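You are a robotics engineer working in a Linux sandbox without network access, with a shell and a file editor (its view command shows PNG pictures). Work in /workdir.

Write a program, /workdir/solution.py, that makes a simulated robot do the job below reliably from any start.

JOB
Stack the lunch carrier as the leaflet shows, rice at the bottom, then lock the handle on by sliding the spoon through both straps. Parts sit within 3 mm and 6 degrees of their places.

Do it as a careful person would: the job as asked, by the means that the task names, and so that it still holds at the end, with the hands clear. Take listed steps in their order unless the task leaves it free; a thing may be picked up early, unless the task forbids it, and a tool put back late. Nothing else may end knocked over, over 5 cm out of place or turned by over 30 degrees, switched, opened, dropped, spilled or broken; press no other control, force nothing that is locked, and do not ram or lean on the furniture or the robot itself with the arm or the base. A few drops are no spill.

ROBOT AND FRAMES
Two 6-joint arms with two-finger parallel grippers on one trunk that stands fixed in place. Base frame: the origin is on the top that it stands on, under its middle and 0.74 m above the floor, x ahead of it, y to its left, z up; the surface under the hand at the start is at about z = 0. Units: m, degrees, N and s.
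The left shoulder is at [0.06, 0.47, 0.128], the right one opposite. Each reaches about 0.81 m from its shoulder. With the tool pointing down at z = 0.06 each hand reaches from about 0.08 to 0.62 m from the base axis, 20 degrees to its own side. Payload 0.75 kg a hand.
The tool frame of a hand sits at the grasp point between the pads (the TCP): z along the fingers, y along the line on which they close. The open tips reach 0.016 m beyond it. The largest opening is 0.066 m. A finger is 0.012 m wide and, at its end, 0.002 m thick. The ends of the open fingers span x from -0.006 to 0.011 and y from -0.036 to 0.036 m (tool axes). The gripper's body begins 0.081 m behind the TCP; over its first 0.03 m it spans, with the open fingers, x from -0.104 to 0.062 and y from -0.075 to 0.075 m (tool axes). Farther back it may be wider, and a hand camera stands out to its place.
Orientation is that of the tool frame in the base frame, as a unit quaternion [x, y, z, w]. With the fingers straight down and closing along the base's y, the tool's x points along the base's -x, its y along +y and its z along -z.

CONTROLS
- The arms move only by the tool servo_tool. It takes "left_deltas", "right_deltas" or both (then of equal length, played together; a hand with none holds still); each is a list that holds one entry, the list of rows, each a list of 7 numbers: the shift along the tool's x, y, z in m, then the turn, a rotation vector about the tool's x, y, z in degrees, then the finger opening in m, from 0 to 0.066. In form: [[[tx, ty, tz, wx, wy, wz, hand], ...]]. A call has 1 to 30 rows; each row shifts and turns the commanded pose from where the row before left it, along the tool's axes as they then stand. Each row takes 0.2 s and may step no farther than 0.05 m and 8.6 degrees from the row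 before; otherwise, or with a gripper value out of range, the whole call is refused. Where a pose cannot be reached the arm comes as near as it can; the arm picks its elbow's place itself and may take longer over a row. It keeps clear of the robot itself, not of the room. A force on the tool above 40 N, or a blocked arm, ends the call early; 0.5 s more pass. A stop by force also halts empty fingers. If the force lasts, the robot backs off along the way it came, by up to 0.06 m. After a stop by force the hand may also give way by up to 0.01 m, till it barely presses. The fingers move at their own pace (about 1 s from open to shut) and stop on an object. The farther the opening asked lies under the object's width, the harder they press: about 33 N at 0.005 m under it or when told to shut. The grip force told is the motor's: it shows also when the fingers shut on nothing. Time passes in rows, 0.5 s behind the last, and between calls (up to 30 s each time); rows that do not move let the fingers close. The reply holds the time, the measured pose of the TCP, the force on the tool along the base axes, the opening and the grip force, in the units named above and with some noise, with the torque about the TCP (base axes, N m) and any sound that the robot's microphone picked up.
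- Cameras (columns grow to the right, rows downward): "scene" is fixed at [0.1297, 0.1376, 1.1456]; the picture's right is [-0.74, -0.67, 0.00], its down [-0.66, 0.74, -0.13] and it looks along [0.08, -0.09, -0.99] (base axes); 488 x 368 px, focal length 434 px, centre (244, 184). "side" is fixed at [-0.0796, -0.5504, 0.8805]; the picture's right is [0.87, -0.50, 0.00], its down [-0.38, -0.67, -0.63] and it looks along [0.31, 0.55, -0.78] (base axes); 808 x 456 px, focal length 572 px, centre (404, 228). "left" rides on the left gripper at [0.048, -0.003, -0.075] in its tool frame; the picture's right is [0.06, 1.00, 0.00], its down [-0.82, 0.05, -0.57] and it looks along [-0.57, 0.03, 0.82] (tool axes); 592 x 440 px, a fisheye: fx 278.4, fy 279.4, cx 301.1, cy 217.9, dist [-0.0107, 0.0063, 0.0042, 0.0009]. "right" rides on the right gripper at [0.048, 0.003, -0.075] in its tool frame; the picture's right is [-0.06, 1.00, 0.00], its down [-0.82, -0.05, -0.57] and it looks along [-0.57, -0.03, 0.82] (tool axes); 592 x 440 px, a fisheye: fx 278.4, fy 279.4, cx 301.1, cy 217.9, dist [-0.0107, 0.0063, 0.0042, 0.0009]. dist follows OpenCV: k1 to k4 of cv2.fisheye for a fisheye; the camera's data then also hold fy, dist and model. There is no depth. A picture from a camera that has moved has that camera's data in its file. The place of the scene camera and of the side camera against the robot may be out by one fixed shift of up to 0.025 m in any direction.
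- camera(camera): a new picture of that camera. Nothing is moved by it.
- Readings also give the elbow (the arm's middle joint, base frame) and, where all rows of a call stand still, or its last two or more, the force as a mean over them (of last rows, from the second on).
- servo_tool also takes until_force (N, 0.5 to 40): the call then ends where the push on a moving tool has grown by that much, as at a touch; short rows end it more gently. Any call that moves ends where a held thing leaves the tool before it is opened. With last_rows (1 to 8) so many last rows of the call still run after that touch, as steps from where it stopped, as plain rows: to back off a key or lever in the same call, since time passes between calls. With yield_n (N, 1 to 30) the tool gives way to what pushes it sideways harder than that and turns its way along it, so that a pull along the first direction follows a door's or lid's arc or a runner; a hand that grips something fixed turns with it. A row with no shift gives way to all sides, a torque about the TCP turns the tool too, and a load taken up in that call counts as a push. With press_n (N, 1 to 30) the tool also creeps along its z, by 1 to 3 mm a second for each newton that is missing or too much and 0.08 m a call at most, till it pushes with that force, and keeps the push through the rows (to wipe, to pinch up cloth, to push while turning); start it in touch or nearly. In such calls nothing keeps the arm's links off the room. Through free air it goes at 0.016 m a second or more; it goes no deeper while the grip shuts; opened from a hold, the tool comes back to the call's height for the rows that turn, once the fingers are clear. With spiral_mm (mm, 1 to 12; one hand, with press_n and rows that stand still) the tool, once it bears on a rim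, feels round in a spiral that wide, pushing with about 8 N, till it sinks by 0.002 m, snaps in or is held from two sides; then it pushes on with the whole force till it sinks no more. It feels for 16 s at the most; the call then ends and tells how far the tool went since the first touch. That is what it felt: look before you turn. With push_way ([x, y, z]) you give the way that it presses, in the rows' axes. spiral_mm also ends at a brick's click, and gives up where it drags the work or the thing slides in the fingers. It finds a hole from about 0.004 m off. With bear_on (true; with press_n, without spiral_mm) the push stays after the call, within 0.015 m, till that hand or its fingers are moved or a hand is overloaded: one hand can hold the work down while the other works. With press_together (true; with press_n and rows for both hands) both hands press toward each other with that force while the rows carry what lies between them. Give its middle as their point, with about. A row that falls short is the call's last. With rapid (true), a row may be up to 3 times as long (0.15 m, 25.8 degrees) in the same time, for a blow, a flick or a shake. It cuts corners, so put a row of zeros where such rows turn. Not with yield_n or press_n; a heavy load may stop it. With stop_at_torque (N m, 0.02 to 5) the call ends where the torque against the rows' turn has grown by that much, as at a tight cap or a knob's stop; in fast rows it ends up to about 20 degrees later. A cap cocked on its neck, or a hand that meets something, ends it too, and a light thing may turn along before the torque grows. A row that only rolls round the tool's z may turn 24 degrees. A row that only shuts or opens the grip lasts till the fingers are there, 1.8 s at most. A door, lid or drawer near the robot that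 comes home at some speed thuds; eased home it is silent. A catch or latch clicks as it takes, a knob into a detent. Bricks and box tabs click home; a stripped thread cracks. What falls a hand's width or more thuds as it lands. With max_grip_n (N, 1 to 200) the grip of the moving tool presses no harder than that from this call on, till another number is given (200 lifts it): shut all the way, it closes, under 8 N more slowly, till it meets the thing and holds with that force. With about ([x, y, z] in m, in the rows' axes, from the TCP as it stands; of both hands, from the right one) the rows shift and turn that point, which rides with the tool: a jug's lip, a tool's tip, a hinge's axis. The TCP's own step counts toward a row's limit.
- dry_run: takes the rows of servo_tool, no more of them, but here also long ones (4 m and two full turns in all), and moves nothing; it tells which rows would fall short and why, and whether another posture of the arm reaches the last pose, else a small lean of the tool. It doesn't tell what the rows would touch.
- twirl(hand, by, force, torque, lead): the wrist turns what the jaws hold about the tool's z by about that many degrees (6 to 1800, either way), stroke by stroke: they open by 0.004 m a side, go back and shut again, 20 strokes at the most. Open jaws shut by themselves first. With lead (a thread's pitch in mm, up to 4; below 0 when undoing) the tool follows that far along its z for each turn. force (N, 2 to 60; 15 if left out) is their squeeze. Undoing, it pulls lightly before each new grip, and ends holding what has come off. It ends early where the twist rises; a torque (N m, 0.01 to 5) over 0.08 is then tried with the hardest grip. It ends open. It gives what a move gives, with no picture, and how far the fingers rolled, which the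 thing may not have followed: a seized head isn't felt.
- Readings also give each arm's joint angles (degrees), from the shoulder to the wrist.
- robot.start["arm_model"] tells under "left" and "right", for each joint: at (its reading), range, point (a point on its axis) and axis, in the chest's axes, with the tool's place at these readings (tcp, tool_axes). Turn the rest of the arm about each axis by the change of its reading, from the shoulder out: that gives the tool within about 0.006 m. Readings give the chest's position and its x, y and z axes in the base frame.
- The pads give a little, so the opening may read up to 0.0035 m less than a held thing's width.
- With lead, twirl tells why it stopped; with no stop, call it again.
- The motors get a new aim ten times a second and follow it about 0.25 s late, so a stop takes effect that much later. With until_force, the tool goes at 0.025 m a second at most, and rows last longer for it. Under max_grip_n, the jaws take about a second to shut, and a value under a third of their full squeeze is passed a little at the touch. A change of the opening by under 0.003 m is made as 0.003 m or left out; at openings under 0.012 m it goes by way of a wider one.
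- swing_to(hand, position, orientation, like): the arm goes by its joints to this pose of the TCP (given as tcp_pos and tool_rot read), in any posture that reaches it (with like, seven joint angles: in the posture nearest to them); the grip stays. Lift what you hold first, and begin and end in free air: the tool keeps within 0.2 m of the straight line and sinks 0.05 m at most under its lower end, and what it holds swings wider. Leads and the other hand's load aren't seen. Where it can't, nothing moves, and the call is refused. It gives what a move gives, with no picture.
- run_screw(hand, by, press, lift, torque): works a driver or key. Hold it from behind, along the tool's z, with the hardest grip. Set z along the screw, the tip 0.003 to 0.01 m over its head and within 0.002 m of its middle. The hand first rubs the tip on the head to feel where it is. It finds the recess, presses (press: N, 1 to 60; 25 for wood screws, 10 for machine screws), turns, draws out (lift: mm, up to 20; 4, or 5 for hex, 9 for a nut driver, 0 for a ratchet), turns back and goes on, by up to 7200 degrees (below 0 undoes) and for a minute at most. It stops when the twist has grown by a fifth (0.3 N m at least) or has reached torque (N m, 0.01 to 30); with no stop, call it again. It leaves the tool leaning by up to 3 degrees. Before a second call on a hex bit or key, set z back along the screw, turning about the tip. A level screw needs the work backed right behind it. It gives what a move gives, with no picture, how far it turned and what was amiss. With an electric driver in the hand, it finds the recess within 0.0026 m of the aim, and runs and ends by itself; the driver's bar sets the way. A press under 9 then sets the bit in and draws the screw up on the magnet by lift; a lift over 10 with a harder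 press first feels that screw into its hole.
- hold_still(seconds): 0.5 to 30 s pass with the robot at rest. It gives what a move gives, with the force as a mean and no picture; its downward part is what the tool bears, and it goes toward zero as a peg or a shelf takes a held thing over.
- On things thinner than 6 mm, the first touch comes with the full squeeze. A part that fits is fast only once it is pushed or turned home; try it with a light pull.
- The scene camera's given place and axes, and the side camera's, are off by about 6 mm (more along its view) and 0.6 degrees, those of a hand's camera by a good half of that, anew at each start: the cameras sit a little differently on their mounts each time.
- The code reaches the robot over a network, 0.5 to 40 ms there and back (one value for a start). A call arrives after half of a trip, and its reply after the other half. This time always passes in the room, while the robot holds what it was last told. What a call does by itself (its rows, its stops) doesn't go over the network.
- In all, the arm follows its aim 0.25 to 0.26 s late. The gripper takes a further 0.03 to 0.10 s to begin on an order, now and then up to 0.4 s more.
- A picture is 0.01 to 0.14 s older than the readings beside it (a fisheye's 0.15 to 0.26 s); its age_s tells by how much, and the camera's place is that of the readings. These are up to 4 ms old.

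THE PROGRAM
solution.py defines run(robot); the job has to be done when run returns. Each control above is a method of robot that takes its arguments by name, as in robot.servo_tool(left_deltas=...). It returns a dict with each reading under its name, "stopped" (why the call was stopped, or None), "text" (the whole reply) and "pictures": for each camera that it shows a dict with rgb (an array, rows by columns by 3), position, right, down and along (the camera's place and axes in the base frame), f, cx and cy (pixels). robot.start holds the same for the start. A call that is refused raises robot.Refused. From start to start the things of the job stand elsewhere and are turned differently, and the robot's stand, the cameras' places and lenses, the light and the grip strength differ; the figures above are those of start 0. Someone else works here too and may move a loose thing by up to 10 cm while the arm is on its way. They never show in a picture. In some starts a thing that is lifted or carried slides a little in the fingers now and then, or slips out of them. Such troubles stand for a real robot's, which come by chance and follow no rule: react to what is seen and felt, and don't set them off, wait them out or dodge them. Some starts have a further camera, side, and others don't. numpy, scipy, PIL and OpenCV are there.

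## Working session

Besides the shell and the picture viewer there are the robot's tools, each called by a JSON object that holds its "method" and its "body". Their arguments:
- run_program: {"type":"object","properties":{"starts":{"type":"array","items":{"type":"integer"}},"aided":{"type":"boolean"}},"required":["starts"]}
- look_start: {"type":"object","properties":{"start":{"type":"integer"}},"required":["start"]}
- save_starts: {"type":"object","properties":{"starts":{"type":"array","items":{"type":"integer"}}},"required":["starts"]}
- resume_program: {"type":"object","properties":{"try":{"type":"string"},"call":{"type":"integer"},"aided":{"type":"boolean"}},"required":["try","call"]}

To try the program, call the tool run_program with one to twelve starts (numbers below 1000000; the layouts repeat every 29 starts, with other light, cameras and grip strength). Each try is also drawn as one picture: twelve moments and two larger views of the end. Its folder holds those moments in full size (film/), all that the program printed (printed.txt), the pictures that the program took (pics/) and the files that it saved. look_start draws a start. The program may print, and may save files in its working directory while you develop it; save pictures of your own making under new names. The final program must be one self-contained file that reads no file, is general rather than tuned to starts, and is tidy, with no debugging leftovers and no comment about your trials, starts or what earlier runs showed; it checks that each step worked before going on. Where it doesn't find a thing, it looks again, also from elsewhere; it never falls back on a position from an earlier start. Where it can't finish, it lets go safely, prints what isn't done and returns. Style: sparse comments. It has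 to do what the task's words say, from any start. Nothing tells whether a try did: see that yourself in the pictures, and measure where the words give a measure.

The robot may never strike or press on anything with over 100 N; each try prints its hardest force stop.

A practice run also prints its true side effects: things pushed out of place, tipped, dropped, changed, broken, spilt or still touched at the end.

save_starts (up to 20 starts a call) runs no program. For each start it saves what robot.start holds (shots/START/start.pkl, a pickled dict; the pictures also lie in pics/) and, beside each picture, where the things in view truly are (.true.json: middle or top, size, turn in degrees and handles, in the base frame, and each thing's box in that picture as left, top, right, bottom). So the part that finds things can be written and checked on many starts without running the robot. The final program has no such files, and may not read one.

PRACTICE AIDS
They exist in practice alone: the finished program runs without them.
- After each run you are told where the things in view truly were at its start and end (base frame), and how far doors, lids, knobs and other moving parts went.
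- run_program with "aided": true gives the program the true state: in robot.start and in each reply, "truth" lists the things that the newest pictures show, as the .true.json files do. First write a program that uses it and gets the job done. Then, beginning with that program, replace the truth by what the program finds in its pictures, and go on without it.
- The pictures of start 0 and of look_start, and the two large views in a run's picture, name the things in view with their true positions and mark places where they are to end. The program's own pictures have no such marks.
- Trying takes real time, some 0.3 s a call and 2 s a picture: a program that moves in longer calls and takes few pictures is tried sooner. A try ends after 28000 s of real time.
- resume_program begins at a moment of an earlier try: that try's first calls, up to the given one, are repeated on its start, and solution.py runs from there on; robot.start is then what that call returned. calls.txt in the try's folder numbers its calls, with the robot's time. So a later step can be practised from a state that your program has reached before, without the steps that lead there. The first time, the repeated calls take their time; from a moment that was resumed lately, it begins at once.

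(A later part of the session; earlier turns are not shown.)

```bash
cd /workdir && cat src/i_handler.py src/j_job.py
```

```text
PAD = 0.004
MOVED = np.r_[0.012, 0.012, 0.002, 2 * DEG, 2 * DEG, 8 * DEG]
SLID = spread(3, 4)
BUILT = spread(0.7, 0.5)


def pinch(point, closing, depth, lean=0.0, roll=0.0):
    """A grip on a point that lies depth beyond the TCP, closing along a bearing; lean turns it about that line, roll across it."""
    return pose(point) @ turned(EZ, closing - 90) @ DOWN @ turned(EY, lean) @ turned(EX, roll) @ pose((-PAD, 0, -depth))


def rim_grips(offsets):
    return [(abs(offset) / 10 + abs(lean) / 6,
             pinch(0.0528 * heading(side + offset) + 0.045 * EZ, side + offset + flip, 0.003, lean))
            for side in (90, 270) for offset in offsets for flip in (0, 180) for lean in (0, -10, 10)]


# For each shape, the grips to choose from as (cost, tool pose in the shape's frame).
GRIPS = {
    TIER: rim_grips((0, -6, 6, -12, 12)),
    FRAME: [(abs(lean) / 10, pinch((x, 0, 0.226), closing, 0.0, lean))
            for x in (-0.0593, 0.0593) for closing in (0, 180) for lean in (0, -15, 15, -30, 30)],
    LID: [(lean / 10, pinch((0, 0, 0.019), closing, 0.009, lean)) for closing in range(0, 360, 15) for lean in (15, 22, 29, 36)],
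    HANDLE: [(abs(roll) / 10, pinch((0, 0, 0.05), closing, 0.002, 0, roll)) for closing in (0, 180) for roll in range(-42, 43, 6)],
    SPOON: [(abs(lean) / 10, pinch((0.0783, 0, 0.002), 270, 0.008, lean)) for lean in (0, -10, 10)]}
RELAY_GRIPS = {
    **GRIPS,
    TIER: rim_grips((0, -20, 20, -40, 40)),
    SPOON: [(0, pinch((x, 0, 0.0015), closing, 0.01)) for x in (0.015, 0.025, 0.035) for closing in (90, 270)]}
OPENINGS = {TIER: 0.026, FRAME: 0.03, LID: 0.046, HANDLE: 0.044, SPOON: 0.048}
WIDTHS = {TIER: (0.0015, 0.007), FRAME: (0.001, 0.007), LID: (0.016, 0.026), HANDLE: (0.009, 0.018), SPOON: (0.007, 0.031)}


def grips(arm, thing):
    low, high = WIDTHS[thing.shape]
    return low < arm.opening < high


def lower(arm, T):
    arm.glide(arm.holding(raised(T, 0.008)))
    arm.settle(arm.holding(raised(T, 0.008)), 0.002, 2)
    arm.glide(arm.holding(raised(T, -0.002)), 0.004, free=False)


def arc_down(arm, T):
    """Tool poses that lay the spoon at T in an arc about its tip, so that it turns back if it hangs in the fingers."""
    length = arm.pivot[0] - SPOON.balls[:, 0].min()
    steepest = np.arcsin(np.clip(gap(arm.tool.pose(), T @ arm.grasp)[2] / length, 0.25, 0.97))
    angles = steepest * (1 - eased(int(25 * steepest) + 6))
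    return np.array([T @ pose(length * ((np.cos(a) - 1) * EX + np.sin(a) * EZ)) @ arm.grasp for a in angles])


class Handler(Scout):
    """Takes things up and sets them down."""

    handled, misses = None, 0

    def merit(self, arm, tools, thing):
        """How comfortably an arm takes each row of tool poses; below zero it cannot."""
        q = arm.joints(np.array(tools))
        merit = np.minimum(leeway(q).min(1) - 1, 10)
        may_graze = 0.006 if thing.shape is SPOON else 0
        for i in np.flatnonzero(merit > 0):
            merit[i] = min(merit[i], 1000 * (self.room(arm, q[i], thing, OPENINGS[thing.shape]).min() + may_graze))
        return merit

    def choose(self, arm, thing, T, choice, courses, lifted=True):
        """The best of a choice of grips on a thing at T, and the course (poses of the thing) that it allows; or None."""
        standoff = 0.062 if thing.shape is FRAME else 0.08
        picks = self.merit(arm, [[T @ G, backed(T @ G, standoff), raised(T @ G, lifted * standoff)] for _, G in choice], thing)
        options = []
        for (cost, G), pick in zip(choice, picks):
            if pick > 0:
                for course, place in zip(courses, self.merit(arm, [[P @ G for P in course] for course in courses], thing)):
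                    if place > 0:
                        options.append((min(pick, place) + 0.2 * (pick + place) - cost + self.rng.normal(0, 0.2), G, course))
        return max(options, key=lambda option: option[0])[1:] if options else None

    def spots(self, thing, margin):
        """Points where a thing can stand free, wholly on the table or on a board."""
        points = block(np.arange(0.12, 0.44, 0.01), np.arange(-0.36, 0.5, 0.01), [0.01])
        footprint = max(0.058, np.hypot(*thing.shape.balls[:, :2].T).max() - 0.01)
        off_edge = footprint + (0.02 if thing.shape is FRAME else 0.002)
        free = np.min([np.linalg.norm(points - p * (1, 1, 0), axis=1) - r
                       for p, r in ((EZ, 0.08), (self.left.shoulder, 0.14), (self.right.shoulder, 0.14))], 0) > footprint
        rests = np.zeros(len(points))
        for other in self.things:
            local = carry(inv(levelled(other.pose())), points)
            if other.shape is BOARD:
                beyond = np.abs(local[:, :2]) - other.shape.pieces[0].points[:, :2].max(0)
                inside = beyond.max(1) < -off_edge
                free &= inside | (np.linalg.norm(beyond.clip(0), axis=1) > off_edge)
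                rests[inside] = BOARD.level
            elif other is not thing:
                free &= np.linalg.norm(local[:, None, :2] - other.shape.balls[:, :2], axis=2).min(1) > footprint + margin
        return np.c_[points[:, :2], rests - min(0, thing.shape.balls[:, 2].min())][free]

    def park(self, arm):
        outward = heading(-25 if arm is self.left else 25)
        self.travel(arm, pointing(arm.shoulder * (1, 1, 0) + 0.3 * outward + 0.22 * EZ, bearing(outward)))

    def take(self, arm, thing, grip):
        """Brings the open fingers round a thing in stages, looking whether it is still there, and shuts them."""
        note('take', thing.name, arm.side, 'q', (arm.joints(thing.pose() @ grip) / DEG).round())
        self.handled = thing
        stages = (0.062, 0.04, 0.0) if thing.shape is FRAME else (0.08, 0.03, 0.0)
        self.travel(arm, backed(thing.pose() @ grip, stages[0]))
        arm.grip(OPEN)
        for before, distance in zip(stages, stages[1:]):
            fit = self.see(self.picture(arm), thing, slack=MOVED)
            if not fit.good or fit.jumped and (fit.share < 0.45 or np.linalg.norm(fit.shift[:3]) > 0.008):
                raise Trouble(f'the {thing.name} is not where it was')
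            arm.grip(OPENINGS[thing.shape])
            if distance == 0:
                arm.settle(backed(thing.pose() @ grip, before - 0.005), 0.002, 2)
            arm.glide(backed(thing.pose() @ grip, distance))
        goal = thing.pose() @ grip
        if thing.shape is SPOON and goal[2, 3] < 0.025:
            # Off its rests it lies so low that the fingertips stand on the surface.
            goal[2, 3] = arm.tool.pose()[2, 3]
        arm.settle(goal, 0.0014, 3)
        arm.grip(0.0)
        note('gripped', arm.opening)
        self.misses = 0 if grips(arm, thing) else self.misses + 1
        if self.misses:
            raise Trouble(f'the fingers have missed the {thing.name}')
        if thing.parent is None:
            thing.home = thing.pose()
        arm.held, arm.grasp, arm.pivot = thing, grip, carry(grip, (PAD, 0, 0.006))
        thing.put(arm.tool, thing.pose(), BUILT)
        thing.loosen(SLID, arm.pivot)

    def slacks(self, thing):
        """How far a thing may have slid, first a little and then a lot."""
        return SLID, 3 * SLID

    def sees_load(self, arm, view):
        """Measures how the held thing sits in the fingers."""
        arm.held.loosen(spread(0.2, 0.3), arm.pivot)
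        return grips(arm, arm.held) and any(self.see(view, arm.held, 0.33, slack, arm.pivot).good for slack in self.slacks(arm.held))

    def check_load(self, arm, view):
        if not self.sees_load(arm, view):
            raise Trouble(f'the {arm.held.name} is not seen in the fingers')
        if arm.load_tilt() > (9 if arm.held.shape is SPOON else 18):
            raise Trouble(f'the {arm.held.name} has turned in the fingers')

    def let_go(self, arm, parent, T, sigma):
        thing, arm.held = arm.held, None
        thing.put(parent, T, sigma)
        arm.grip(OPENINGS[thing.shape])
        arm.retreat(0.055 if thing.shape is FRAME else 0.032)

    def set_down(self, arm, T):
        """Lowers the held thing and lets go at T, or where its way down is stopped."""
        thing = arm.held
        if thing.shape is SPOON:
            arc = arc_down(arm, T)
            self.travel(arm, raised(arc[0], 0.008))
            attempt(arm.play, arm.joints(arc), False)
        else:
            self.travel(arm, arm.holding(raised(T, 0.03)))
            self.sees_load(arm, self.picture(arm))
            attempt(lower, arm, T)
        self.let_go(arm, None, T, UPRIGHT if thing.shape is FRAME else LYING)
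        self.see(self.picture(arm), thing)

    def put_back(self, arm):
        """Sets the held thing down where it was taken or, if the hand cannot be there, nearby."""
        home, spots = arm.held.home, self.spots(arm.held, 0.03)
        spots = spots[np.argsort(np.linalg.norm(spots - home[:3, 3], axis=1))[:300:10]]
        places = [home] + [flat(*spot, yaw_of(home) + turn) for spot in spots for turn in (0, 40, -40, 90, -90)]
        merit = self.merit(arm, [[raised(P, height) @ arm.grasp for height in (0.03, 0.015)] for P in places], arm.held)
        self.set_down(arm, places[np.argmax(merit > 0)])


ORDER = (*FOODS, 'lid', 'handle', 'spoon')
STAND = np.array([0.28, 0.04])
STRAP_TOP, PLATE_TOP = 0.248, 0.2323
SEATS = {**{food: 0.004 + 0.04 * i for i, food in enumerate(FOODS)}, 'lid': 0.205, 'handle': 0.229}
TURNS = {TIER: (0, 180), LID: range(0, 360, 15), HANDLE: (0, 180), SPOON: (0,)}
# The spoon's tip along the straps' line and above the handle's plate, and its dip in degrees.
SPOON_WAY = ((-0.1, 0.009, 0), (-0.08, 0.009, 0.5), (-0.067, 0.008, 1), (-0.066, 0.003, 1), (-0.066, 0, 1), (-0.052, 0, 0.7),
             (0, 0, 0.5), (0.051, 0, 0.4), (0.067, 0, 0.3), (0.0774, 0, 0), (0.0774, 0, 0))
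SHOVED = np.r_[0.0045, 0.0045, 0, 0, 0, 3 * DEG]
ROCKED = spread(0.7, 2)
THREADED = np.r_[0.004, spread(1, 0.4)[1:]]


def way_in(part, turn):
    """The poses, against the frame's axis, by which a part goes in; the last is its place."""
    if part.shape is SPOON:
        return [flat(tip, 0, PLATE_TOP + above, 180) @ turned(EY, -dip) @ pose(EX * 0.1008) for tip, above, dip in SPOON_WAY]
    seat = SEATS[part.name]
    heights = {TIER: np.linspace(STRAP_TOP - 0.022, seat + 0.012, 3 if seat < 0.06 else 2),
               LID: (seat + 0.01,), HANDLE: (STRAP_TOP + 0.004, STRAP_TOP - 0.01)}
    return [flat(0, 0, z, turn) for z in (STRAP_TOP + 0.009, *heights[part.shape], seat)]


class Job(Handler):
    """The steps of the leaflet."""

    stand, turn, stacked, rightings, aside = None, None, 0, 0, 0.0

    @property
    def frame(self):
        return self.named('frame')

    def carrier(self):
        """The frame and the parts that were seen to sit on it, from the bottom up."""
        return [self.frame, *map(self.named, ORDER[:self.stacked])]

    def axis(self):
        """The frame's level pose, with its x along the straps away from the right shoulder."""
        F = levelled(self.frame.pose(), self.frame.pose()[2, 3])
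        return F if F[:3, 0] @ (F[:3, 3] - self.right.shoulder) > 0 else F @ turned(EZ, 180)

    def against_axis(self, part):
        return inv(self.axis()) @ part.pose()

    def courses(self, part, turns):
        ways = [way_in(part, turn) for turn in turns]
        return [[self.axis() @ P for P in (way[0], way[len(way) // 2], way[-1])] for way in ways]

    def seated(self, part):
        T, place, points = self.against_axis(part), way_in(part, 0)[-1], part.shape.balls[:, :3]
        askew = part.shape.period and abs(wrap(yaw_of(T) - yaw_of(place), part.shape.period)) > 5
        rise = (carry(T, points) - carry(place, points))[:, 2]
        within = 0.0022 if part.shape is SPOON else 0.0032
        return not askew and np.linalg.norm(gap(T, place)[:2]) < within and rise.max() < 0.0035 and rise.min() > -0.006

    def engaged(self, part):
        """Whether a part is on its way into the carrier, or in it."""
        x, y, z = self.against_axis(part)[:3, 3]
        if part.shape is SPOON:
            return -0.2 < x < 0.05 and abs(y) < 0.02 and z > 0.2
        return part is not self.frame and np.hypot(x, y) < 0.03

    def slacks(self, thing):
        threaded = thing.shape is SPOON and self.engaged(thing) and self.against_axis(thing)[0, 3] > -0.158
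        return (THREADED,) if threaded else super().slacks(thing)

    def sees_carrier(self, view, slack=SHOVED):
        top = [part for part in self.carrier()[1:] if part.shape is not SPOON][-1:]
        fits = [self.see(view, self.frame, slack=slack)] + [self.see(view, part, slack=ROCKED) for part in top]
        return sum(fit.found.sum() for fit in fits) > 0.33 * sum(fit.extent for fit in fits) + 3

    def stand_frame(self):
        """Sets the empty frame where both arms reach it, with its straps in line with the right arm."""
        self.find_carrier()
        frame = self.frame
        spots, now = self.spots(frame, 0.014), levelled(frame.pose(), frame.pose()[2, 3])
        cost = np.linalg.norm((spots[:, :2] - STAND) * (0.6, 1), axis=1) + 10 * spots[:, 2]
        for arm in self.arms:
            self.park(self.other(arm))
            for spot in spots[np.argsort(cost)[:12]]:
                turn = wrap(bearing(spot - self.right.shoulder) - yaw_of(now), 180)
                for by in (turn, turn - 180 * np.sign(turn)):
                    shift = np.r_[spot - now[:3, 3], 0, 0, by * DEG]
                    course, end = [raised(nudged(now, t * shift), 0.012) for t in np.linspace(0, 1, 30)], nudged(now, shift)
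                    chosen = self.choose(arm, frame, now, GRIPS[FRAME], [course + [raised(end, 0.055)]])
                    if chosen and np.abs(np.diff(arm.joints(np.array(course) @ chosen[0]), axis=0)).max() < 30 * DEG:
                        return self.move_frame(arm, chosen[0], course, end)
        raise Trouble('the frame has no place to stand')

    def move_frame(self, arm, grip, course, end):
        self.stand = None
        self.take(arm, self.frame, grip)
        arm.glide(arm.holding(course[0]), 0.005)
        arm.play(arm.joints(arm.holding(np.array(course))))
        arm.glide(arm.holding(raised(end, -0.002)), 0.004, free=False)
        self.let_go(arm, None, end, UPRIGHT)
        arm.grip(OPEN)
        self.see(self.picture(arm), self.frame, slack=MOVED)
        if tilt_of(self.frame.pose()) > 1.8:
            raise Trouble('the frame does not stand flat')
        self.frame.put(None, levelled(self.frame.pose(), end[2, 3]), UPRIGHT)
        self.stand = end
        if not (self.sees_carrier(self.look_at(arm, self.frame)) and self.stands()):
            raise Trouble('the frame does not stand where it was set')

    def stands(self):
        if self.stand is None:
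            return False
        T = inv(self.stand) @ self.frame.pose()
        return np.linalg.norm(T[:2, 3]) < 0.018 and abs(wrap(yaw_of(T), 180)) < 10

    def lift(self, arm):
        """Takes the held thing off the table, or out of the carrier the way it goes in."""
        thing = arm.held
        if self.engaged(thing):
            x, _, z = (way_in(thing, 0)[0] - self.against_axis(thing))[:3, 3]
            way = x * self.axis()[:3, 0] if thing.shape is SPOON else max(0, z) * EZ
            arm.withdraw(pose(way) @ arm.tool.pose(), 0.006)
        elif (arm.tool.pose() @ inv(arm.grasp))[2, 3] < 0.04:
            arm.glide(raised(arm.tool.pose(), 0.05))

    def relay(self, part, arm, courses):
        """Has a part set down where the arm can take it along one of the courses."""
        spots, choice = self.spots(part, 0.03), RELAY_GRIPS[part.shape]
        for helper in (self.other(arm), arm):
            self.park(self.other(helper))
            reach = np.max([np.linalg.norm(spots[:, :2] - a.shoulder[:2], axis=1) for a in (arm, helper)], 0)
            for spot in spots[np.argsort(np.maximum(reach, 0.36) + self.rng.uniform(0, 0.01, len(spots)))[:15]]:
                places = [flat(*spot, bearing(spot - arm.shoulder) + yaw) for yaw in (90, 270, 120, 300, 60, 240, 0, 180)]
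                places = [P for P in places if self.choose(arm, part, P, GRIPS[part.shape], courses)]
                chosen = places and self.choose(helper, part, part.pose(), choice, [[raised(P, 0.04), P] for P in places])
                if chosen:
                    self.take(helper, part, chosen[0])
                    self.lift(helper)
                    self.check_load(helper, self.picture(helper))
                    return self.set_down(helper, chosen[1][-1])
        raise Trouble(f'the {part.name} is out of reach')

    def fetch(self, arm, part):
        """Takes a part up with a grip that allows it to go in, and notes its turn against the frame's axis."""
        self.turn = None
        for _ in range(3):
            self.park(self.other(arm))
            courses = self.courses(part, TURNS[part.shape])
            chosen = self.choose(arm, part, part.pose(), GRIPS[part.shape], courses)
            if chosen and not (part.shape is SPOON and self.misses % 2 and not self.engaged(part)):
                self.turn = yaw_of(inv(self.axis()) @ chosen[1][-1])
                self.take(arm, part, chosen[0])
                self.lift(arm)
                return self.check_load(arm, self.picture(arm))
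            self.relay(part, arm, courses)
        raise Trouble(f'the {part.name} is out of reach')

    def post(self, arm, part):
        """Sets the other hand where it sees a part go in and is out of the arm's way."""
        looker, toward = self.other(arm), yaw_of(self.axis())
        keep_off = list(arm.balls(arm.joints(arm.holding(np.array(self.courses(part, [self.turn])[0])))))
        if part.shape is TIER:
            points, pick = FRAME.balls[:, :3], ((0.18, 0.28), (45, 75), (toward + 30, toward + 75))
        else:
            points = mm(np.vstack([block((-70, -59, 0, 59, 70), (-15, 15), (230, 245)), block([0], (0, 14, 27), (280, 300))]))
            pick = (0.09, 0.15), (30, 55), (toward - 115, toward - 65)
        self.vantage(looker, carry(self.axis(), points), np.ones(len(points)), *pick, 0, keep_off)
        if not self.sees_carrier(self.picture(looker), 3 * SHOVED):
            raise Trouble('the carrier is not where it was')

    def watch(self, arm):
        """Looks at the load and the carrier with both hands."""
        own, others = self.picture(arm), self.picture(self.other(arm))
        self.check_load(arm, own)
        if not self.sees_carrier(others):
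            raise Trouble('the carrier is not where it was')
        self.see(others, arm.held)
        self.sees_carrier(own, None)
        note('rel', arm.held, self.frame)

    def centre(self, arm, P, within_mm):
        """Edges the held part to a pose till it is near enough along the straps' line, across it and in height."""
        for i in range(16):
            if (np.abs(gap(self.against_axis(arm.held), P)[:3]) < mm(within_mm)).all():
                break
            arm.glide(arm.holding(self.axis() @ P), 0.003)
            if i % 5 == 0:
                self.watch(arm)
        note('rel', arm.held, self.frame)
        note('centred', i, (P[:3, 3] * 1000).round(1), (gap(self.against_axis(arm.held), P)[:3] * 1000).round(1))

    def line_up(self, arm, stage, inside):
        """Takes the held part to a stage on its way in, looks at it and sets it right."""
        def goal():
            return arm.holding(self.axis() @ stage)

        arm.glide(goal(), np.clip(arm.miss(goal()) / 12, 0.003, 0.008))
        self.watch(arm)
        if inside and arm.miss(goal()) > 0.005:
            raise Trouble(f'the {arm.held.name} is caught on its way in')
        for _ in range(3):
            if arm.miss(goal()) < 0.0015:
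                return
            arm.settle(goal(), 0.0011, 6)
            self.watch(arm)
        if arm.miss(goal()) > 0.005:
            raise Trouble(f'the {arm.held.name} does not line up')

    def insert(self, arm, part, stages, place):
        """Takes the held part by stages to its place, and lets go once it is seen there."""
        for i, stage in enumerate(stages):
            self.line_up(arm, stage, i > 0)
            if part.shape is HANDLE and i == 1:
                self.centre(arm, stage, (0.5, 1.5, 2.5))
        if part.shape is HANDLE:
            self.centre(arm, raised(place, 0.0007), (1, 0.2, 1.2))
            self.aside = self.against_axis(part)[1, 3]
        elif part.shape is SPOON:
            self.centre(arm, place, (0.6, 1.2, 1.5))
        else:
            arm.glide(arm.holding(self.axis() @ raised(place, -0.0035)), 0.003, free=False)
            self.watch(arm)
        if not self.seated(part):
            raise Trouble(f'the {part.name} does not go home')
        self.let_go(arm, self.frame, self.axis() @ place, 2 * BUILT)

    def adjust(self, part, stage, place):
        """Takes hold of a part that is nearly in its place and sets it right."""
        self.park(self.left)
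        chosen = self.choose(self.right, part, part.pose(), GRIPS[part.shape], [[self.axis() @ place]], lifted=False)
        if not chosen:
            raise Trouble(f'the {part.name} is out of reach')
        self.turn = yaw_of(place)
        self.take(self.right, part, chosen[0])
        self.post(self.right, part)
        self.insert(self.right, part, [stage], place)

    def inspect(self, part, hands):
        self.stacked = ORDER.index(part.name)
        views = [self.picture(hand) for hand in hands]
        for view in views:
            self.sees_carrier(view)
        seen = [self.see(view, part, slack=self.slacks(part)[0]).good for view in views]
        note('rel', part, self.frame)
        if not (any(seen) and self.seated(part)):
            raise Trouble(f'the {part.name} does not sit in its place')
        self.stacked += 1

    def fit(self, part, offset):
        arm = self.left if part.shape is TIER else self.right
        if not (self.stacked or self.stands() or self.engaged(part)):
            if arm.held:
                self.set_down(arm, part.home)
            self.stand_frame()
        if part.shape is SPOON and not arm.held and self.engaged(part) and self.against_axis(part)[0, 3] > -0.036:
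            self.adjust(part, *way_in(part, 0)[-2:])
        else:
            if not arm.held:
                self.fetch(arm, part)
            self.post(arm, part)
            *stages, place = way_in(part, self.turn)
            stages = pose(offset) @ np.array(stages)
            self.travel(arm, arm.holding(self.axis() @ stages[0]))
            self.insert(arm, part, stages, place)
        self.inspect(part, (arm, self.other(arm)))
        if part.shape is TIER:
            arm.glide(raised(arm.tool.pose(), STRAP_TOP - 0.03 - SEATS[part.name]), 0.02)

    def right_handle(self):
        """Sets the handle level if it leans off the straps' narrow shoulders; tells whether it was moved."""
        handle, views = self.named('handle'), [self.picture(hand) for hand in self.arms]
        for view in views:
            self.sees_carrier(view)
        place = flat(0, 0, SEATS['handle'], 180 * round(yaw_of(self.against_axis(handle)) / 180))
        handle.put(self.frame, self.axis() @ place, spread(1, 3))
        for view in views:
            self.see(view, handle)
        note('rel', handle, self.frame)
        lean = self.against_axis(handle)[1, 2]
        if abs(lean) < 1.6 * DEG:
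            return False
        if self.rightings == 6:
            print(f'the handle still leans by {abs(lean) / DEG:.0f} degrees')
            return False
        self.rightings += 1
        place[1, 3] = np.clip(self.aside - 0.0005 * np.sign(lean), -0.001, 0.001)
        self.adjust(handle, raised(place, 0.0015), place)
        self.named('spoon').loosen(THREADED / 2)
        return True

    def clear(self, arm, keep):
        """Gets a hand clear of everything; what it still holds is put back, unless it may keep a sound grip."""
        arm.pause()
        thing = arm.held
        if thing and grips(arm, thing) and thing not in self.carrier()[1:]:
            self.lift(arm)
            if not (self.sees_load(arm, self.picture(arm)) and keep and arm.load_tilt() < 7):
                self.put_back(arm)
            return
        if thing:
            arm.held = None
            if thing is self.frame:
                thing.put(None, levelled(thing.pose()), UPRIGHT)
            elif self.engaged(thing):
                T = thing.pose()
                thing.put(self.frame, T if thing.shape is SPOON else levelled(T, self.axis()[2, 3] + SEATS[thing.name]), SLID)
            else:
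                thing.put(None, levelled(thing.pose(), RESTS[thing.shape][0]), NEW)
        if arm.asked == 0:
            arm.grip(min(OPEN, arm.opening + 0.012))
        if self.room(arm, arm.q[None])[0] < 0.015:
            arm.retreat(0.04)

    def find_carrier(self):
        """Looks at the frame and, where it has been moved, for it."""
        for widen in (0, 3, 8, 8) if self.stacked else (0,):
            with self.above(OVER_FRAME if widen else OVER_PARTS):
                view = self.look_at(self.lookers(self.frame)[0], self.frame)
            if widen:
                self.frame.loosen(widen * SHOVED)
                self.see(view, self.carrier()[-1], 0.4)
            if self.sees_carrier(view, 3 * SHOVED):
                return
        self.find_again(self.frame)

    def recover(self, keep):
        """Gets the hands clear after a trouble, and looks where things are now."""
        for arm in self.arms:
            self.clear(arm, keep and self.turn is not None and arm.held is not self.frame)
        self.find_carrier()
        part = self.handled
        if part is None or part in self.carrier() or any(arm.held for arm in self.arms):
            return
        if self.engaged(part) and any(self.see(self.look_at(hand, part), part, 0.4, 2 * SLID).good for hand in self.lookers(part)):
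            self.stacked += int(self.seated(part))
        else:
            part.put(None, levelled(part.pose()), NEW)
            self.find_again(part)

    def do(self):
        self.survey()
        note('surveyed')
        troubles = 0
        for _ in range(40):
            try:
                if troubles:
                    self.recover(keep=troubles % 3 > 0)
                if self.stacked < len(ORDER):
                    self.fit(self.named(ORDER[self.stacked]), self.rng.normal(0, 0.001, 3) * (troubles > 1))
                elif not self.right_handle():
                    self.face(self.right, self.named('spoon'))
                    return self.inspect(self.named('spoon'), self.arms[::-1])
                troubles = 0
            except Trouble as trouble:
                print(trouble)
                note('TROUBLE', trouble)
                troubles += 1
                if troubles == 10:
                    return

    def leave(self):
        """Lets go of anything that is held and takes the hands away."""
        for arm in self.arms:
            if arm.held or arm.asked == 0:
                attempt(self.clear, arm, False)
            if arm.held:
                attempt(lower, arm, levelled(arm.held.pose(), BOARD.level))
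                attempt(self.let_go, arm, None, arm.held.pose(), NEW)
        if self.frame:
            attempt(self.park, self.right)
            attempt(self.park, self.left)


def run(robot):
    job = Job(robot)
    attempt(job.do)
    job.leave()
    undone = ORDER[job.stacked:]
    print('not in place: ' + ', '.join(undone) if undone else 'the carrier is stacked and locked')
```

```bash
cd /workdir && cat src/a_geom.py src/b_shapes.py src/f_world.py
```

```text
"""Stacks the lunch carrier and locks its handle on with the spoon.

Shapes are fitted to the edges in the hand cameras' pictures; one hand carries each part in while the other watches.
"""
from contextlib import contextmanager
from functools import cached_property
from itertools import combinations

import cv2
import numpy as np
from scipy.linalg import block_diag, eigh
from scipy.sparse.csgraph import dijkstra
from scipy.spatial import ConvexHull
from scipy.spatial.transform import Rotation

DEG = np.pi / 180
EX, EY, EZ = np.eye(3)


def note(*a):
    pass


def unit(v):
    return v / (np.linalg.norm(v, axis=-1, keepdims=True) + 1e-12)


def spin(v):
    return Rotation.from_rotvec(v).as_matrix()


def rotvec(R):
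    return Rotation.from_matrix(R).as_rotvec()


def pose(p=(0, 0, 0), R=None):
    T = np.eye(4)
    T[:3, 3] = p
    if R is not None:
        T[:3, :3] = R
    return T


def turned(axis, degrees):
    return pose(R=spin(axis * degrees * DEG))


def flat(x, y, z, yaw=0.0):
    return pose((x, y, z)) @ turned(EZ, yaw)


def inv(T):
    return pose(-T[:3, :3].T @ T[:3, 3], T[:3, :3].T)


def carry(T, points):
    return np.asarray(points, float) @ T[:3, :3].T + T[:3, 3]


def raised(T, height):
    return pose(EZ * height) @ T


def backed(T, distance):
    return T @ pose(-EZ * distance)


def nudged(T, d):
    """T shifted by d[:3] and turned about its own origin by d[3:], both in the outer axes."""
    return pose(T[:3, 3] + d[:3], spin(d[3:]) @ T[:3, :3])


def gap(T, base):
    """The nudge that takes base to T."""
    return np.r_[T[:3, 3] - base[:3, 3], rotvec(T[:3, :3] @ base[:3, :3].T)]


def lever(arm):
    """Turns a nudge about one point into the same nudge about a point that lies arm away."""
    L = np.eye(6)
    L[:3, 3:] = np.cross(arm, np.eye(3))
    return L


def yaw_of(T):
    return np.arctan2(T[1, 0] - T[0, 1], T[0, 0] + T[1, 1]) / DEG


def tilt_of(T):
    return np.arccos(np.clip(T[2, 2], -1, 1)) / DEG


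def levelled(T, z=0.0):
    return flat(T[0, 3], T[1, 3], z, yaw_of(T))


def wrap(degrees, period=360.0):
    return (degrees + period / 2) % period - period / 2


def heading(degrees):
    return np.array([np.cos(degrees * DEG), np.sin(degrees * DEG), 0.0])


def bearing(v):
    return np.arctan2(v[1], v[0]) / DEG


def spread(shift_mm, turn_deg):
    """Standard deviations of a nudge."""
    return np.r_[np.ones(3) * shift_mm * 1e-3, np.ones(3) * turn_deg * DEG]


class Piece:
    """A convex solid, with the edges that a camera can see on it."""

    def __init__(self, points, weight=1.0, part=0):
        self.points, self.weight, self.part = np.asarray(points, float), weight, part
        hull = ConvexHull(self.points)
        self.planes = np.unique(hull.equations.round(6), axis=0)
        ends, faces = [], []
        for i, (corners, others) in enumerate(zip(hull.simplices, hull.neighbors)):
            for k, j in enumerate(others):
                if j > i and hull.equations[i, :3] @ hull.equations[j, :3] < 0.99999:
                    ends.append(self.points[np.delete(corners, k)])
                    faces.append(hull.equations[[i, j]])
        self.ends, self.faces = np.array(ends), np.array(faces)
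        self.sharp = (self.faces[:, 0, :3] * self.faces[:, 1, :3]).sum(1) < 0.8

    def edges(self, eye):
        front = self.faces[..., :3] @ eye + self.faces[..., 3] > 0
        return self.ends[(front[:, 0] != front[:, 1]) | (front[:, 0] & self.sharp)]

    def hides(self, points, eye, grow):
        here = points @ self.planes[:, :3].T + self.planes[:, 3] - grow
        rate = self.planes[:, :3] @ eye + self.planes[:, 3] - grow - here
        t = -here / np.where(np.abs(rate) < 1e-12, 1e-12, rate)
        enter = np.where(rate <= -1e-12, t, 0).max(1).clip(0)
        leave = np.where(rate > -1e-12, t, 1).min(1).clip(None, 1)
        return enter < leave

    def distance(self, points):
        return (points @ self.planes[:, :3].T + self.planes[:, 3]).max(-1)


class Shape:
    """Convex pieces, and lines drawn on them as (corners, outward normal, weight, part).

    level is the height of the outline that is searched for from above, period its symmetry in degrees.
    """

    def __init__(self, pieces, marks=(), level=0.0, period=180):
        self.pieces, self.marks = pieces, marks
        self.level, self.period = level, period
        self.parts = 1 + max(p.part for p in pieces)
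        points = np.vstack([p.points for p in pieces])
        self.middle = (points.min(0) + points.max(0)) / 2
        self.radius = np.linalg.norm(points - self.middle, axis=1).max()

    @cached_property
    def balls(self):
        """Small balls (x, y, z, radius) strewn evenly over the edges."""
        ends = np.vstack([p.ends for p in self.pieces])
        points = np.linspace(ends[:, 0], ends[:, 1], 12).reshape(-1, 3)
        away, chosen = np.linalg.norm(points - self.middle, axis=1) + 1, []
        while away.max() > 0.016:
            chosen.append(points[away.argmax()])
            away = np.minimum(away, np.linalg.norm(points - chosen[-1], axis=1))
        return np.c_[chosen, np.full(len(chosen), 0.003)]

    def outline(self, eye, step):
        """Rows of (point, tangent, weight, part) on the edges seen from eye, about step radians apart."""
        groups = [(p.edges(eye), p.weight, p.part, p) for p in self.pieces if p.weight > 0]
        groups += [(np.stack([c, np.roll(c, -1, 0)], 1), w, part, None) for c, n, w, part in self.marks if (eye - c[0]) @ n > 0]
        rows = [np.zeros((0, 8))]
        for ends, weight, part, own in groups:
            span = ends[:, 1] - ends[:, 0]
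            seen = np.linalg.norm(unit(ends[:, 1] - eye) - unit(ends[:, 0] - eye), axis=1) / step
            count = np.ceil(seen).astype(int)
            k = np.repeat(np.arange(len(ends)), count)
            along = (np.arange(len(k)) - np.repeat(np.cumsum(count) - count, count) + 0.5) / count[k]
            points = ends[k, 0] + span[k] * along[:, None]
            free = np.ones(len(k), bool)
            for other in self.pieces:
                if other is not own:
                    free &= ~other.hides(points, eye, 1e-4 if own else -2e-4)
            rows.append(np.c_[points, unit(span[k]), weight * seen[k] / count[k], np.full(len(k), part)][free])
        return np.vstack(rows)

    def hides(self, points, eye, grow):
        return np.any([p.hides(points, eye, grow) for p in self.pieces], axis=0)

    def distance(self, points):
        return np.min([p.distance(points) for p in self.pieces], axis=0)


def circle(r, z, n=64):
    a = np.arange(n) * 2 * np.pi / n
    return np.c_[r * np.cos(a), r * np.sin(a), np.full(n, z)]


def lathe(*rings, n=64):
    return np.vstack([circle(r, z, n) for r, z in rings])


def block(xs, ys, zs):
    return np.array([(x, y, z) for x in xs for y in ys for z in zs])


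def rectangle(xs, ys, zs):
    return block(xs, ys, zs)[[0, 1, 3, 2]]


def mm(points):
    return np.asarray(points, float) / 1000


def pot_shape():
    return Shape([Piece(mm(lathe((54, 5.5), (54, 45)))), Piece(mm(lathe((49, 0), (50.5, 5.5))), 0.3)],
                 [(mm(circle(51.5, 45)), EZ, 1.0, 0)], level=0.045, period=0)


def tier_shape():
    pot = pot_shape()
    lug = np.vstack([block((50, 64.2), (14.5, 17.7), (29.5, 40)), block((50, 64.2), [17.7], [26])])
    lugs = [Piece(mm(lug * (sx, sy, 1)), 2.0, 1) for sx in (-1, 1) for sy in (-1, 1)]
    return Shape(pot.pieces + lugs, pot.marks, level=0.045)


def frame_shape():
    pieces, marks = [Piece(mm(lathe((55.5, 0), (55.5, 8.5))))], [(mm(circle(50.5, 8.5)), EZ, 0.5, 0)]
    for part, side in ((1, -1), (2, 1)):
        xs = (side * 58.1, side * 60.5)
        tongue = np.vstack([block(xs, (-11, 11), (229, 243)), block(xs, (-7, 7), [248])])
        pieces += [Piece(mm(block(xs, (-13, 13), (0, 229))), 1.0, part), Piece(mm(tongue), 1.5, part)]
        for x, out in zip(xs, (-side, side)):
            marks.append((mm(rectangle([x], (-6.6, 6.6), (231.3, 237.5))), out * EX, 1.5, part))
    return Shape(pieces, marks, level=0.008)


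def lid_shape():
    cover, knob = lathe((55.2, 5.7), (55.2, 6.1), (12, 9)), lathe((10.2, 9), (10.7, 22), n=32)
    return Shape([Piece(mm(cover)), Piece(mm(knob), 1.0, 1)], level=0.006, period=0)


def handle_shape():
    plate = np.vstack([block((-72, 72), (-17, 17), (0.2, 3.3)), block((-69, 69), (-20, 20), (0.2, 3.3))])
    rings = [(4.7 + 2.5 * np.cos(a * DEG), end * (25.5 + 2.5 * np.sin(a * DEG))) for a in (0, 30, 60, 90) for end in (-1, 1)]
    bar = lathe(*rings, n=24)[:, [0, 2, 1]] + (0, 0, 50.2)
    slots = [(mm(rectangle((x - 2.7, x + 2.7), (-11.7, 11.7), [3.3])), EZ, 1.5, 0) for x in (-59.4, 59.4)]
    return Shape([Piece(mm(plate)), Piece(mm(bar), 1.0, 1)], slots, level=0.003)


def spoon_shape():
    stem = block((-85, 62), (-5.1, 5.1), (2.7, 3))
    tip = np.vstack([block((-95.2, -85), (-5.1, 5.1), (2.7, 3)), block([-100.8], (-2.2, 2.2), (2.7, 3))])
    bowl = lathe((0.5, -4), (1, 3.2), n=32) * (21.5, 14.2, 1) + (78.3, 0, 0)
    underside = block((-95, 60), (-4.8, 4.8), (0, 2.6))
    pieces = [Piece(mm(stem)), Piece(mm(bowl), 1.5, 1), Piece(mm(tip), 3.0, 2), Piece(mm(underside), 0.0)]
    return Shape(pieces, level=0.003, period=360)


def finger_shape(opening):
    wedge = np.vstack([block((-0.7, 9), (0, 2), [15]), [(18.8, 7.1, -38.4), (19.9, 24.8, -38), (-25.4, 6.9, -54), (-20, 24, -54)]])
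    root = np.vstack([block([26.5], (6.7, 25.6), [-44.5]), block([29], (6.7, 25.6), [-56]),
                      block((-27, 23), (7, 25.6), (-50, -76))])
    return Shape([Piece(mm(part * (1, side, 1)) + side * EY * opening / 2, weight)
                  for side in (-1, 1) for part, weight in ((wedge, 1.0), (root, 0.0))])


POT, TIER, FRAME, LID, HANDLE, SPOON = pot_shape(), tier_shape(), frame_shape(), lid_shape(), handle_shape(), spoon_shape()
BOARD = Shape([Piece(mm(block((-155, 155), (-135, 135), (0, 8))))], level=0.008)


# Kept clear of: the robot's own pole and arm bases, and the table's far side.
POLE = mm([(0, 0, 25, 58)] + [(-0.45 * z, 0, z, 36) for z in range(70, 500, 45)])
BASES = mm([(60, y, z, r) for y in (-470, 470) for z, r in ((25, 88), (115, 60))])
FAR_SIDE = Shape([Piece(mm(np.vstack([block((500, 800), (-210, 370), [0]), block((630, 800), (-210, 370), [270])])))])
FIT_ERROR = np.diag(spread(0.35, 0.25) ** 2)


class World:
    """The arms and the things, with the means to look at them and to move among them."""

    def __init__(self, robot):
        self.robot, self.belief, self.rng = robot, Belief(), np.random.default_rng(0)
        self.things, self.floor = [], 0.0
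        self.arms = self.left, self.right = Arm(self, 'left'), Arm(self, 'right')

    def other(self, arm):
        return self.right if arm is self.left else self.left

    def add(self, name, shape, T, sigma):
        self.things.append(Node(self.belief, None, T, sigma, shape, name))
        return self.things[-1]

    def named(self, name):
        return next((t for t in self.things if t.name == name), None)

    @contextmanager
    def above(self, floor):
        """Keeps the arms above a height while it is not known what stands on the table."""
        before, self.floor = self.floor, floor
        try:
            yield
        finally:
            self.floor = before

    def picture(self, arm):
        view = View(self.robot.camera(camera=arm.side)['pictures'][arm.side])
        arm.stands_at(view.T @ inv(arm.mount))
        view.arm, view.reading = arm, arm.reading
        view.balls = self.other(arm).balls(self.other(arm).q)[2:]
        arm.fingers.shape = finger_shape(arm.opening)
        if arm.asked == OPEN:
            self.see(view, arm.fingers)
        view.T = arm.camera.pose()
        view.clear[view.silhouette(arm.fingers.shape, arm.tool.pose(), 4)] = 0
        view.maps = {}
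        return view

    def screen(self, view, thing):
        view.screens = [(t.shape, t.pose()) for t in self.things if t is not thing and t.shape is not BOARD]

    def compare(self, view, thing):
        """A thing's best fit in a picture, with the slopes and the covariance of its pose against the camera."""
        T, camera = thing.pose(), view.arm.camera
        view.T = camera.pose()
        self.screen(view, thing)
        H = thing.slopes(T[:3, 3]) - camera.slopes(T[:3, 3])
        about = lever(-T[:3, :3] @ thing.shape.middle)
        covariance = H @ self.belief.P @ H.T + about @ FIT_ERROR @ about.T
        return locate(view, thing.shape, T, covariance), H, covariance

    def see(self, view, thing, need=0.3, slack=None, about=None):
        """Fits a thing in a picture and tells the filter; with slack the thing may have moved."""
        fit, H, covariance = self.compare(view, thing)
        fit.jumped = False
        if slack is not None and fit.extent >= 25:
            steady = self.belief.P.copy()
            thing.loosen(slack, about)
            loose = self.compare(view, thing)
            if loose[0].extent >= 25 and loose[0].share > max(need, 1.12 * fit.share + 0.02):
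                fit, H, covariance = loose
                fit.jumped = True
            else:
                self.belief.P = steady
        note('see', view, thing, fit)
        fit.good = fit.extent >= 25 and fit.share >= need
        if fit.good:
            about = lever(thing.pose()[:3, 3] - fit.centre)
            damp = np.linalg.inv(np.eye(6) + fit.information @ about @ FIT_ERROR @ about.T)
            pull = (fit.information + np.linalg.inv(covariance)) @ fit.shift
            self.belief.update(H, damp @ fit.information, damp @ pull)
        return fit

    def room(self, arm, q, ignore=None, opening=None, keep_off=()):
        """How near the arm and its load come to anything, for many postures."""
        balls = arm.balls(q, opening)[:, :-4]
        if arm.held:
            load = moved(arm.true_links(q)[-1] @ arm.tool.local @ arm.held.local, arm.held.shape.balls)
            balls = np.concatenate([balls, load], 1)
        points, radii = balls[..., :3], balls[..., 3]
        nearest = points[..., 2] - self.floor
        others = np.vstack([POLE, BASES, self.other(arm).balls(self.other(arm).q), *keep_off])
        apart = np.linalg.norm(points[..., None, :] - others[:, :3], axis=-1) - others[:, 3]
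        nearest = np.minimum(nearest, apart.min(-1) - 0.015)
        nearest = np.minimum(nearest, FAR_SIDE.distance(points) + 0.02)
        for thing in self.things:
            if thing is not arm.held and thing is not ignore:
                local = carry(inv(thing.pose()), points)
                near = np.linalg.norm(local - thing.shape.middle, axis=-1) < thing.shape.radius + 0.08
                if near.any():
                    nearest[near] = np.minimum(nearest[near], thing.shape.distance(local[near]))
        return (nearest - radii).min(1)

    def travel(self, arm, goal):
        path = Route(self, arm, goal).postures(0.025 if arm.held else 0.04)
        if path is None:
            raise Trouble(f'the {arm.side} arm has no free way')
        arm.play(path)


class Route:
    """A free way to a pose, in arcs about the shoulder that keep a load level."""

    def __init__(self, world, arm, goal):
        self.world, self.arm = world, arm
        self.upright = pose(R=(arm.held.local if arm.held else inv(DOWN))[:3, :3])
        self.ends = a, b = np.array([self.coordinates(arm.tool.pose()), self.coordinates(goal)])
        q = np.array([arm.q, arm.joints(goal)])
        roll = q[1, 5] - q[0, 5]
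        b[6] = a[6] - roll + wrap(b[6] - a[6] + roll, 2 * np.pi)
        self.rooms, self.spare = world.room(arm, q) - 0.002, min(0, leeway(q).min() - 1)

    def coordinates(self, T):
        """Bearing, radius and height, then lean and twist."""
        d, level = T[:3, 3] - self.arm.shoulder * (1, 1, 0), T @ self.upright
        waist, yaw = np.arctan2(d[1], d[0]), yaw_of(level) * DEG
        lean = rotvec((hinge(2, -waist) @ level @ hinge(2, waist - yaw))[:3, :3])
        return np.r_[waist, np.hypot(d[0], d[1]), d[2], lean, yaw - waist]

    def joints(self, c):
        T = np.tile(np.eye(4), (len(c), 1, 1))
        T[:, :3, :3], T[:, 0, 3], T[:, 2, 3] = spin(c[:, 3:6]), c[:, 1], c[:, 2]
        return self.arm.joints(pose(self.arm.shoulder * (1, 1, 0)) @ hinge(2, c[:, 0]) @ T @ hinge(2, c[:, 6]) @ inv(self.upright))

    @staticmethod
    def length(c, d):
        return np.linalg.norm((c - d) * (0.4, 1, 1, 0.12, 0.12, 0.12, 0.06), axis=-1)

    def tolls(self, c):
        """What a metre costs at each place: more near things, and without limit where the arm cannot be."""
        q = self.joints(c)
        room = self.world.room(self.arm, q)
        least = np.minimum(0.012, (self.rooms + 0.02 * self.length(c[:, None], self.ends)).min(1))
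        return np.where((leeway(q) >= self.spare) & (room >= least), 1 + (np.maximum(0, 0.03 - room) / 0.008) ** 2, np.inf)

    def cost(self, c, d):
        places = np.linspace(c, d, int(self.length(c, d) / 0.008) + 3)
        smooth = np.abs(np.diff(self.joints(places), axis=0)).max() < 25 * DEG
        return (self.length(c, d) + 0.02) * self.tolls(places).mean() if smooth else np.inf

    def search(self, count):
        rng, (a, b) = self.world.rng, self.ends
        places = between(a, b, rng.uniform(-0.6, 1.6, count).clip(0, 1))
        places[:, 3:6] *= rng.uniform(0, 3, (count, 1)).clip(0, 1)
        places[:, :3] += rng.normal(0, (0.15, 0.04, 0.05), (count, 3)) * (rng.random((count, 3)) < 0.5)
        places[:, 1:3] = np.where(rng.random((count, 2)) < 0.5, places[:, 1:3], rng.uniform((0.22, 0.09), (0.46, 0.36), (count, 2)))
        places = np.vstack([a, b, places[self.tolls(places) < 2.5]])
        lengths = self.length(places[:, None], places) + 0.02
        costs, known, doubt = lengths.copy(), np.eye(len(places), dtype=bool), np.zeros(len(places))
        for _ in range(2 * count):
            way = shortest(costs * (1 + lengths / 0.1) + ~known * (doubt + doubt[:, None]))
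            legs = [(i, j) for i, j in zip(way, way[1:]) if not known[i, j]]
            for i, j in legs or combinations(way, 2):
                costs[i, j] = costs[j, i] = self.cost(places[i], places[j])
                known[i, j] = known[j, i] = True
                doubt[[i, j]] += 0.05 * np.isinf(costs[i, j])
            if not legs:
                return places[shortest(np.where(known, costs, np.inf))]
        return []

    def postures(self, pace):
        """One posture a row, coming to rest at each corner; None where no way is found."""
        way = self.ends if self.cost(*self.ends) < 1.3 * self.length(*self.ends) + 0.05 else []
        for count in (200, 600):
            way = way if len(way) else self.search(count)
        legs = [between(c, d, eased(int(1.57 * max(self.length(c, d), 0.2 * np.abs(c - d)[3:].max()) / pace) + 2))
                for c, d in zip(way, way[1:])]
        return self.joints(np.vstack(legs)) if legs else None


def between(a, b, t):
    return a + t[:, None] * (b - a)


def shortest(costs):
    """The nodes on the cheapest way from node 0 to node 1."""
    total, before = dijkstra(costs, indices=1, return_predecessors=True)
    way = [0] if np.isfinite(total[0]) else []
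    while way and way[-1] != 1:
        way.append(before[way[-1]])
    return way
```

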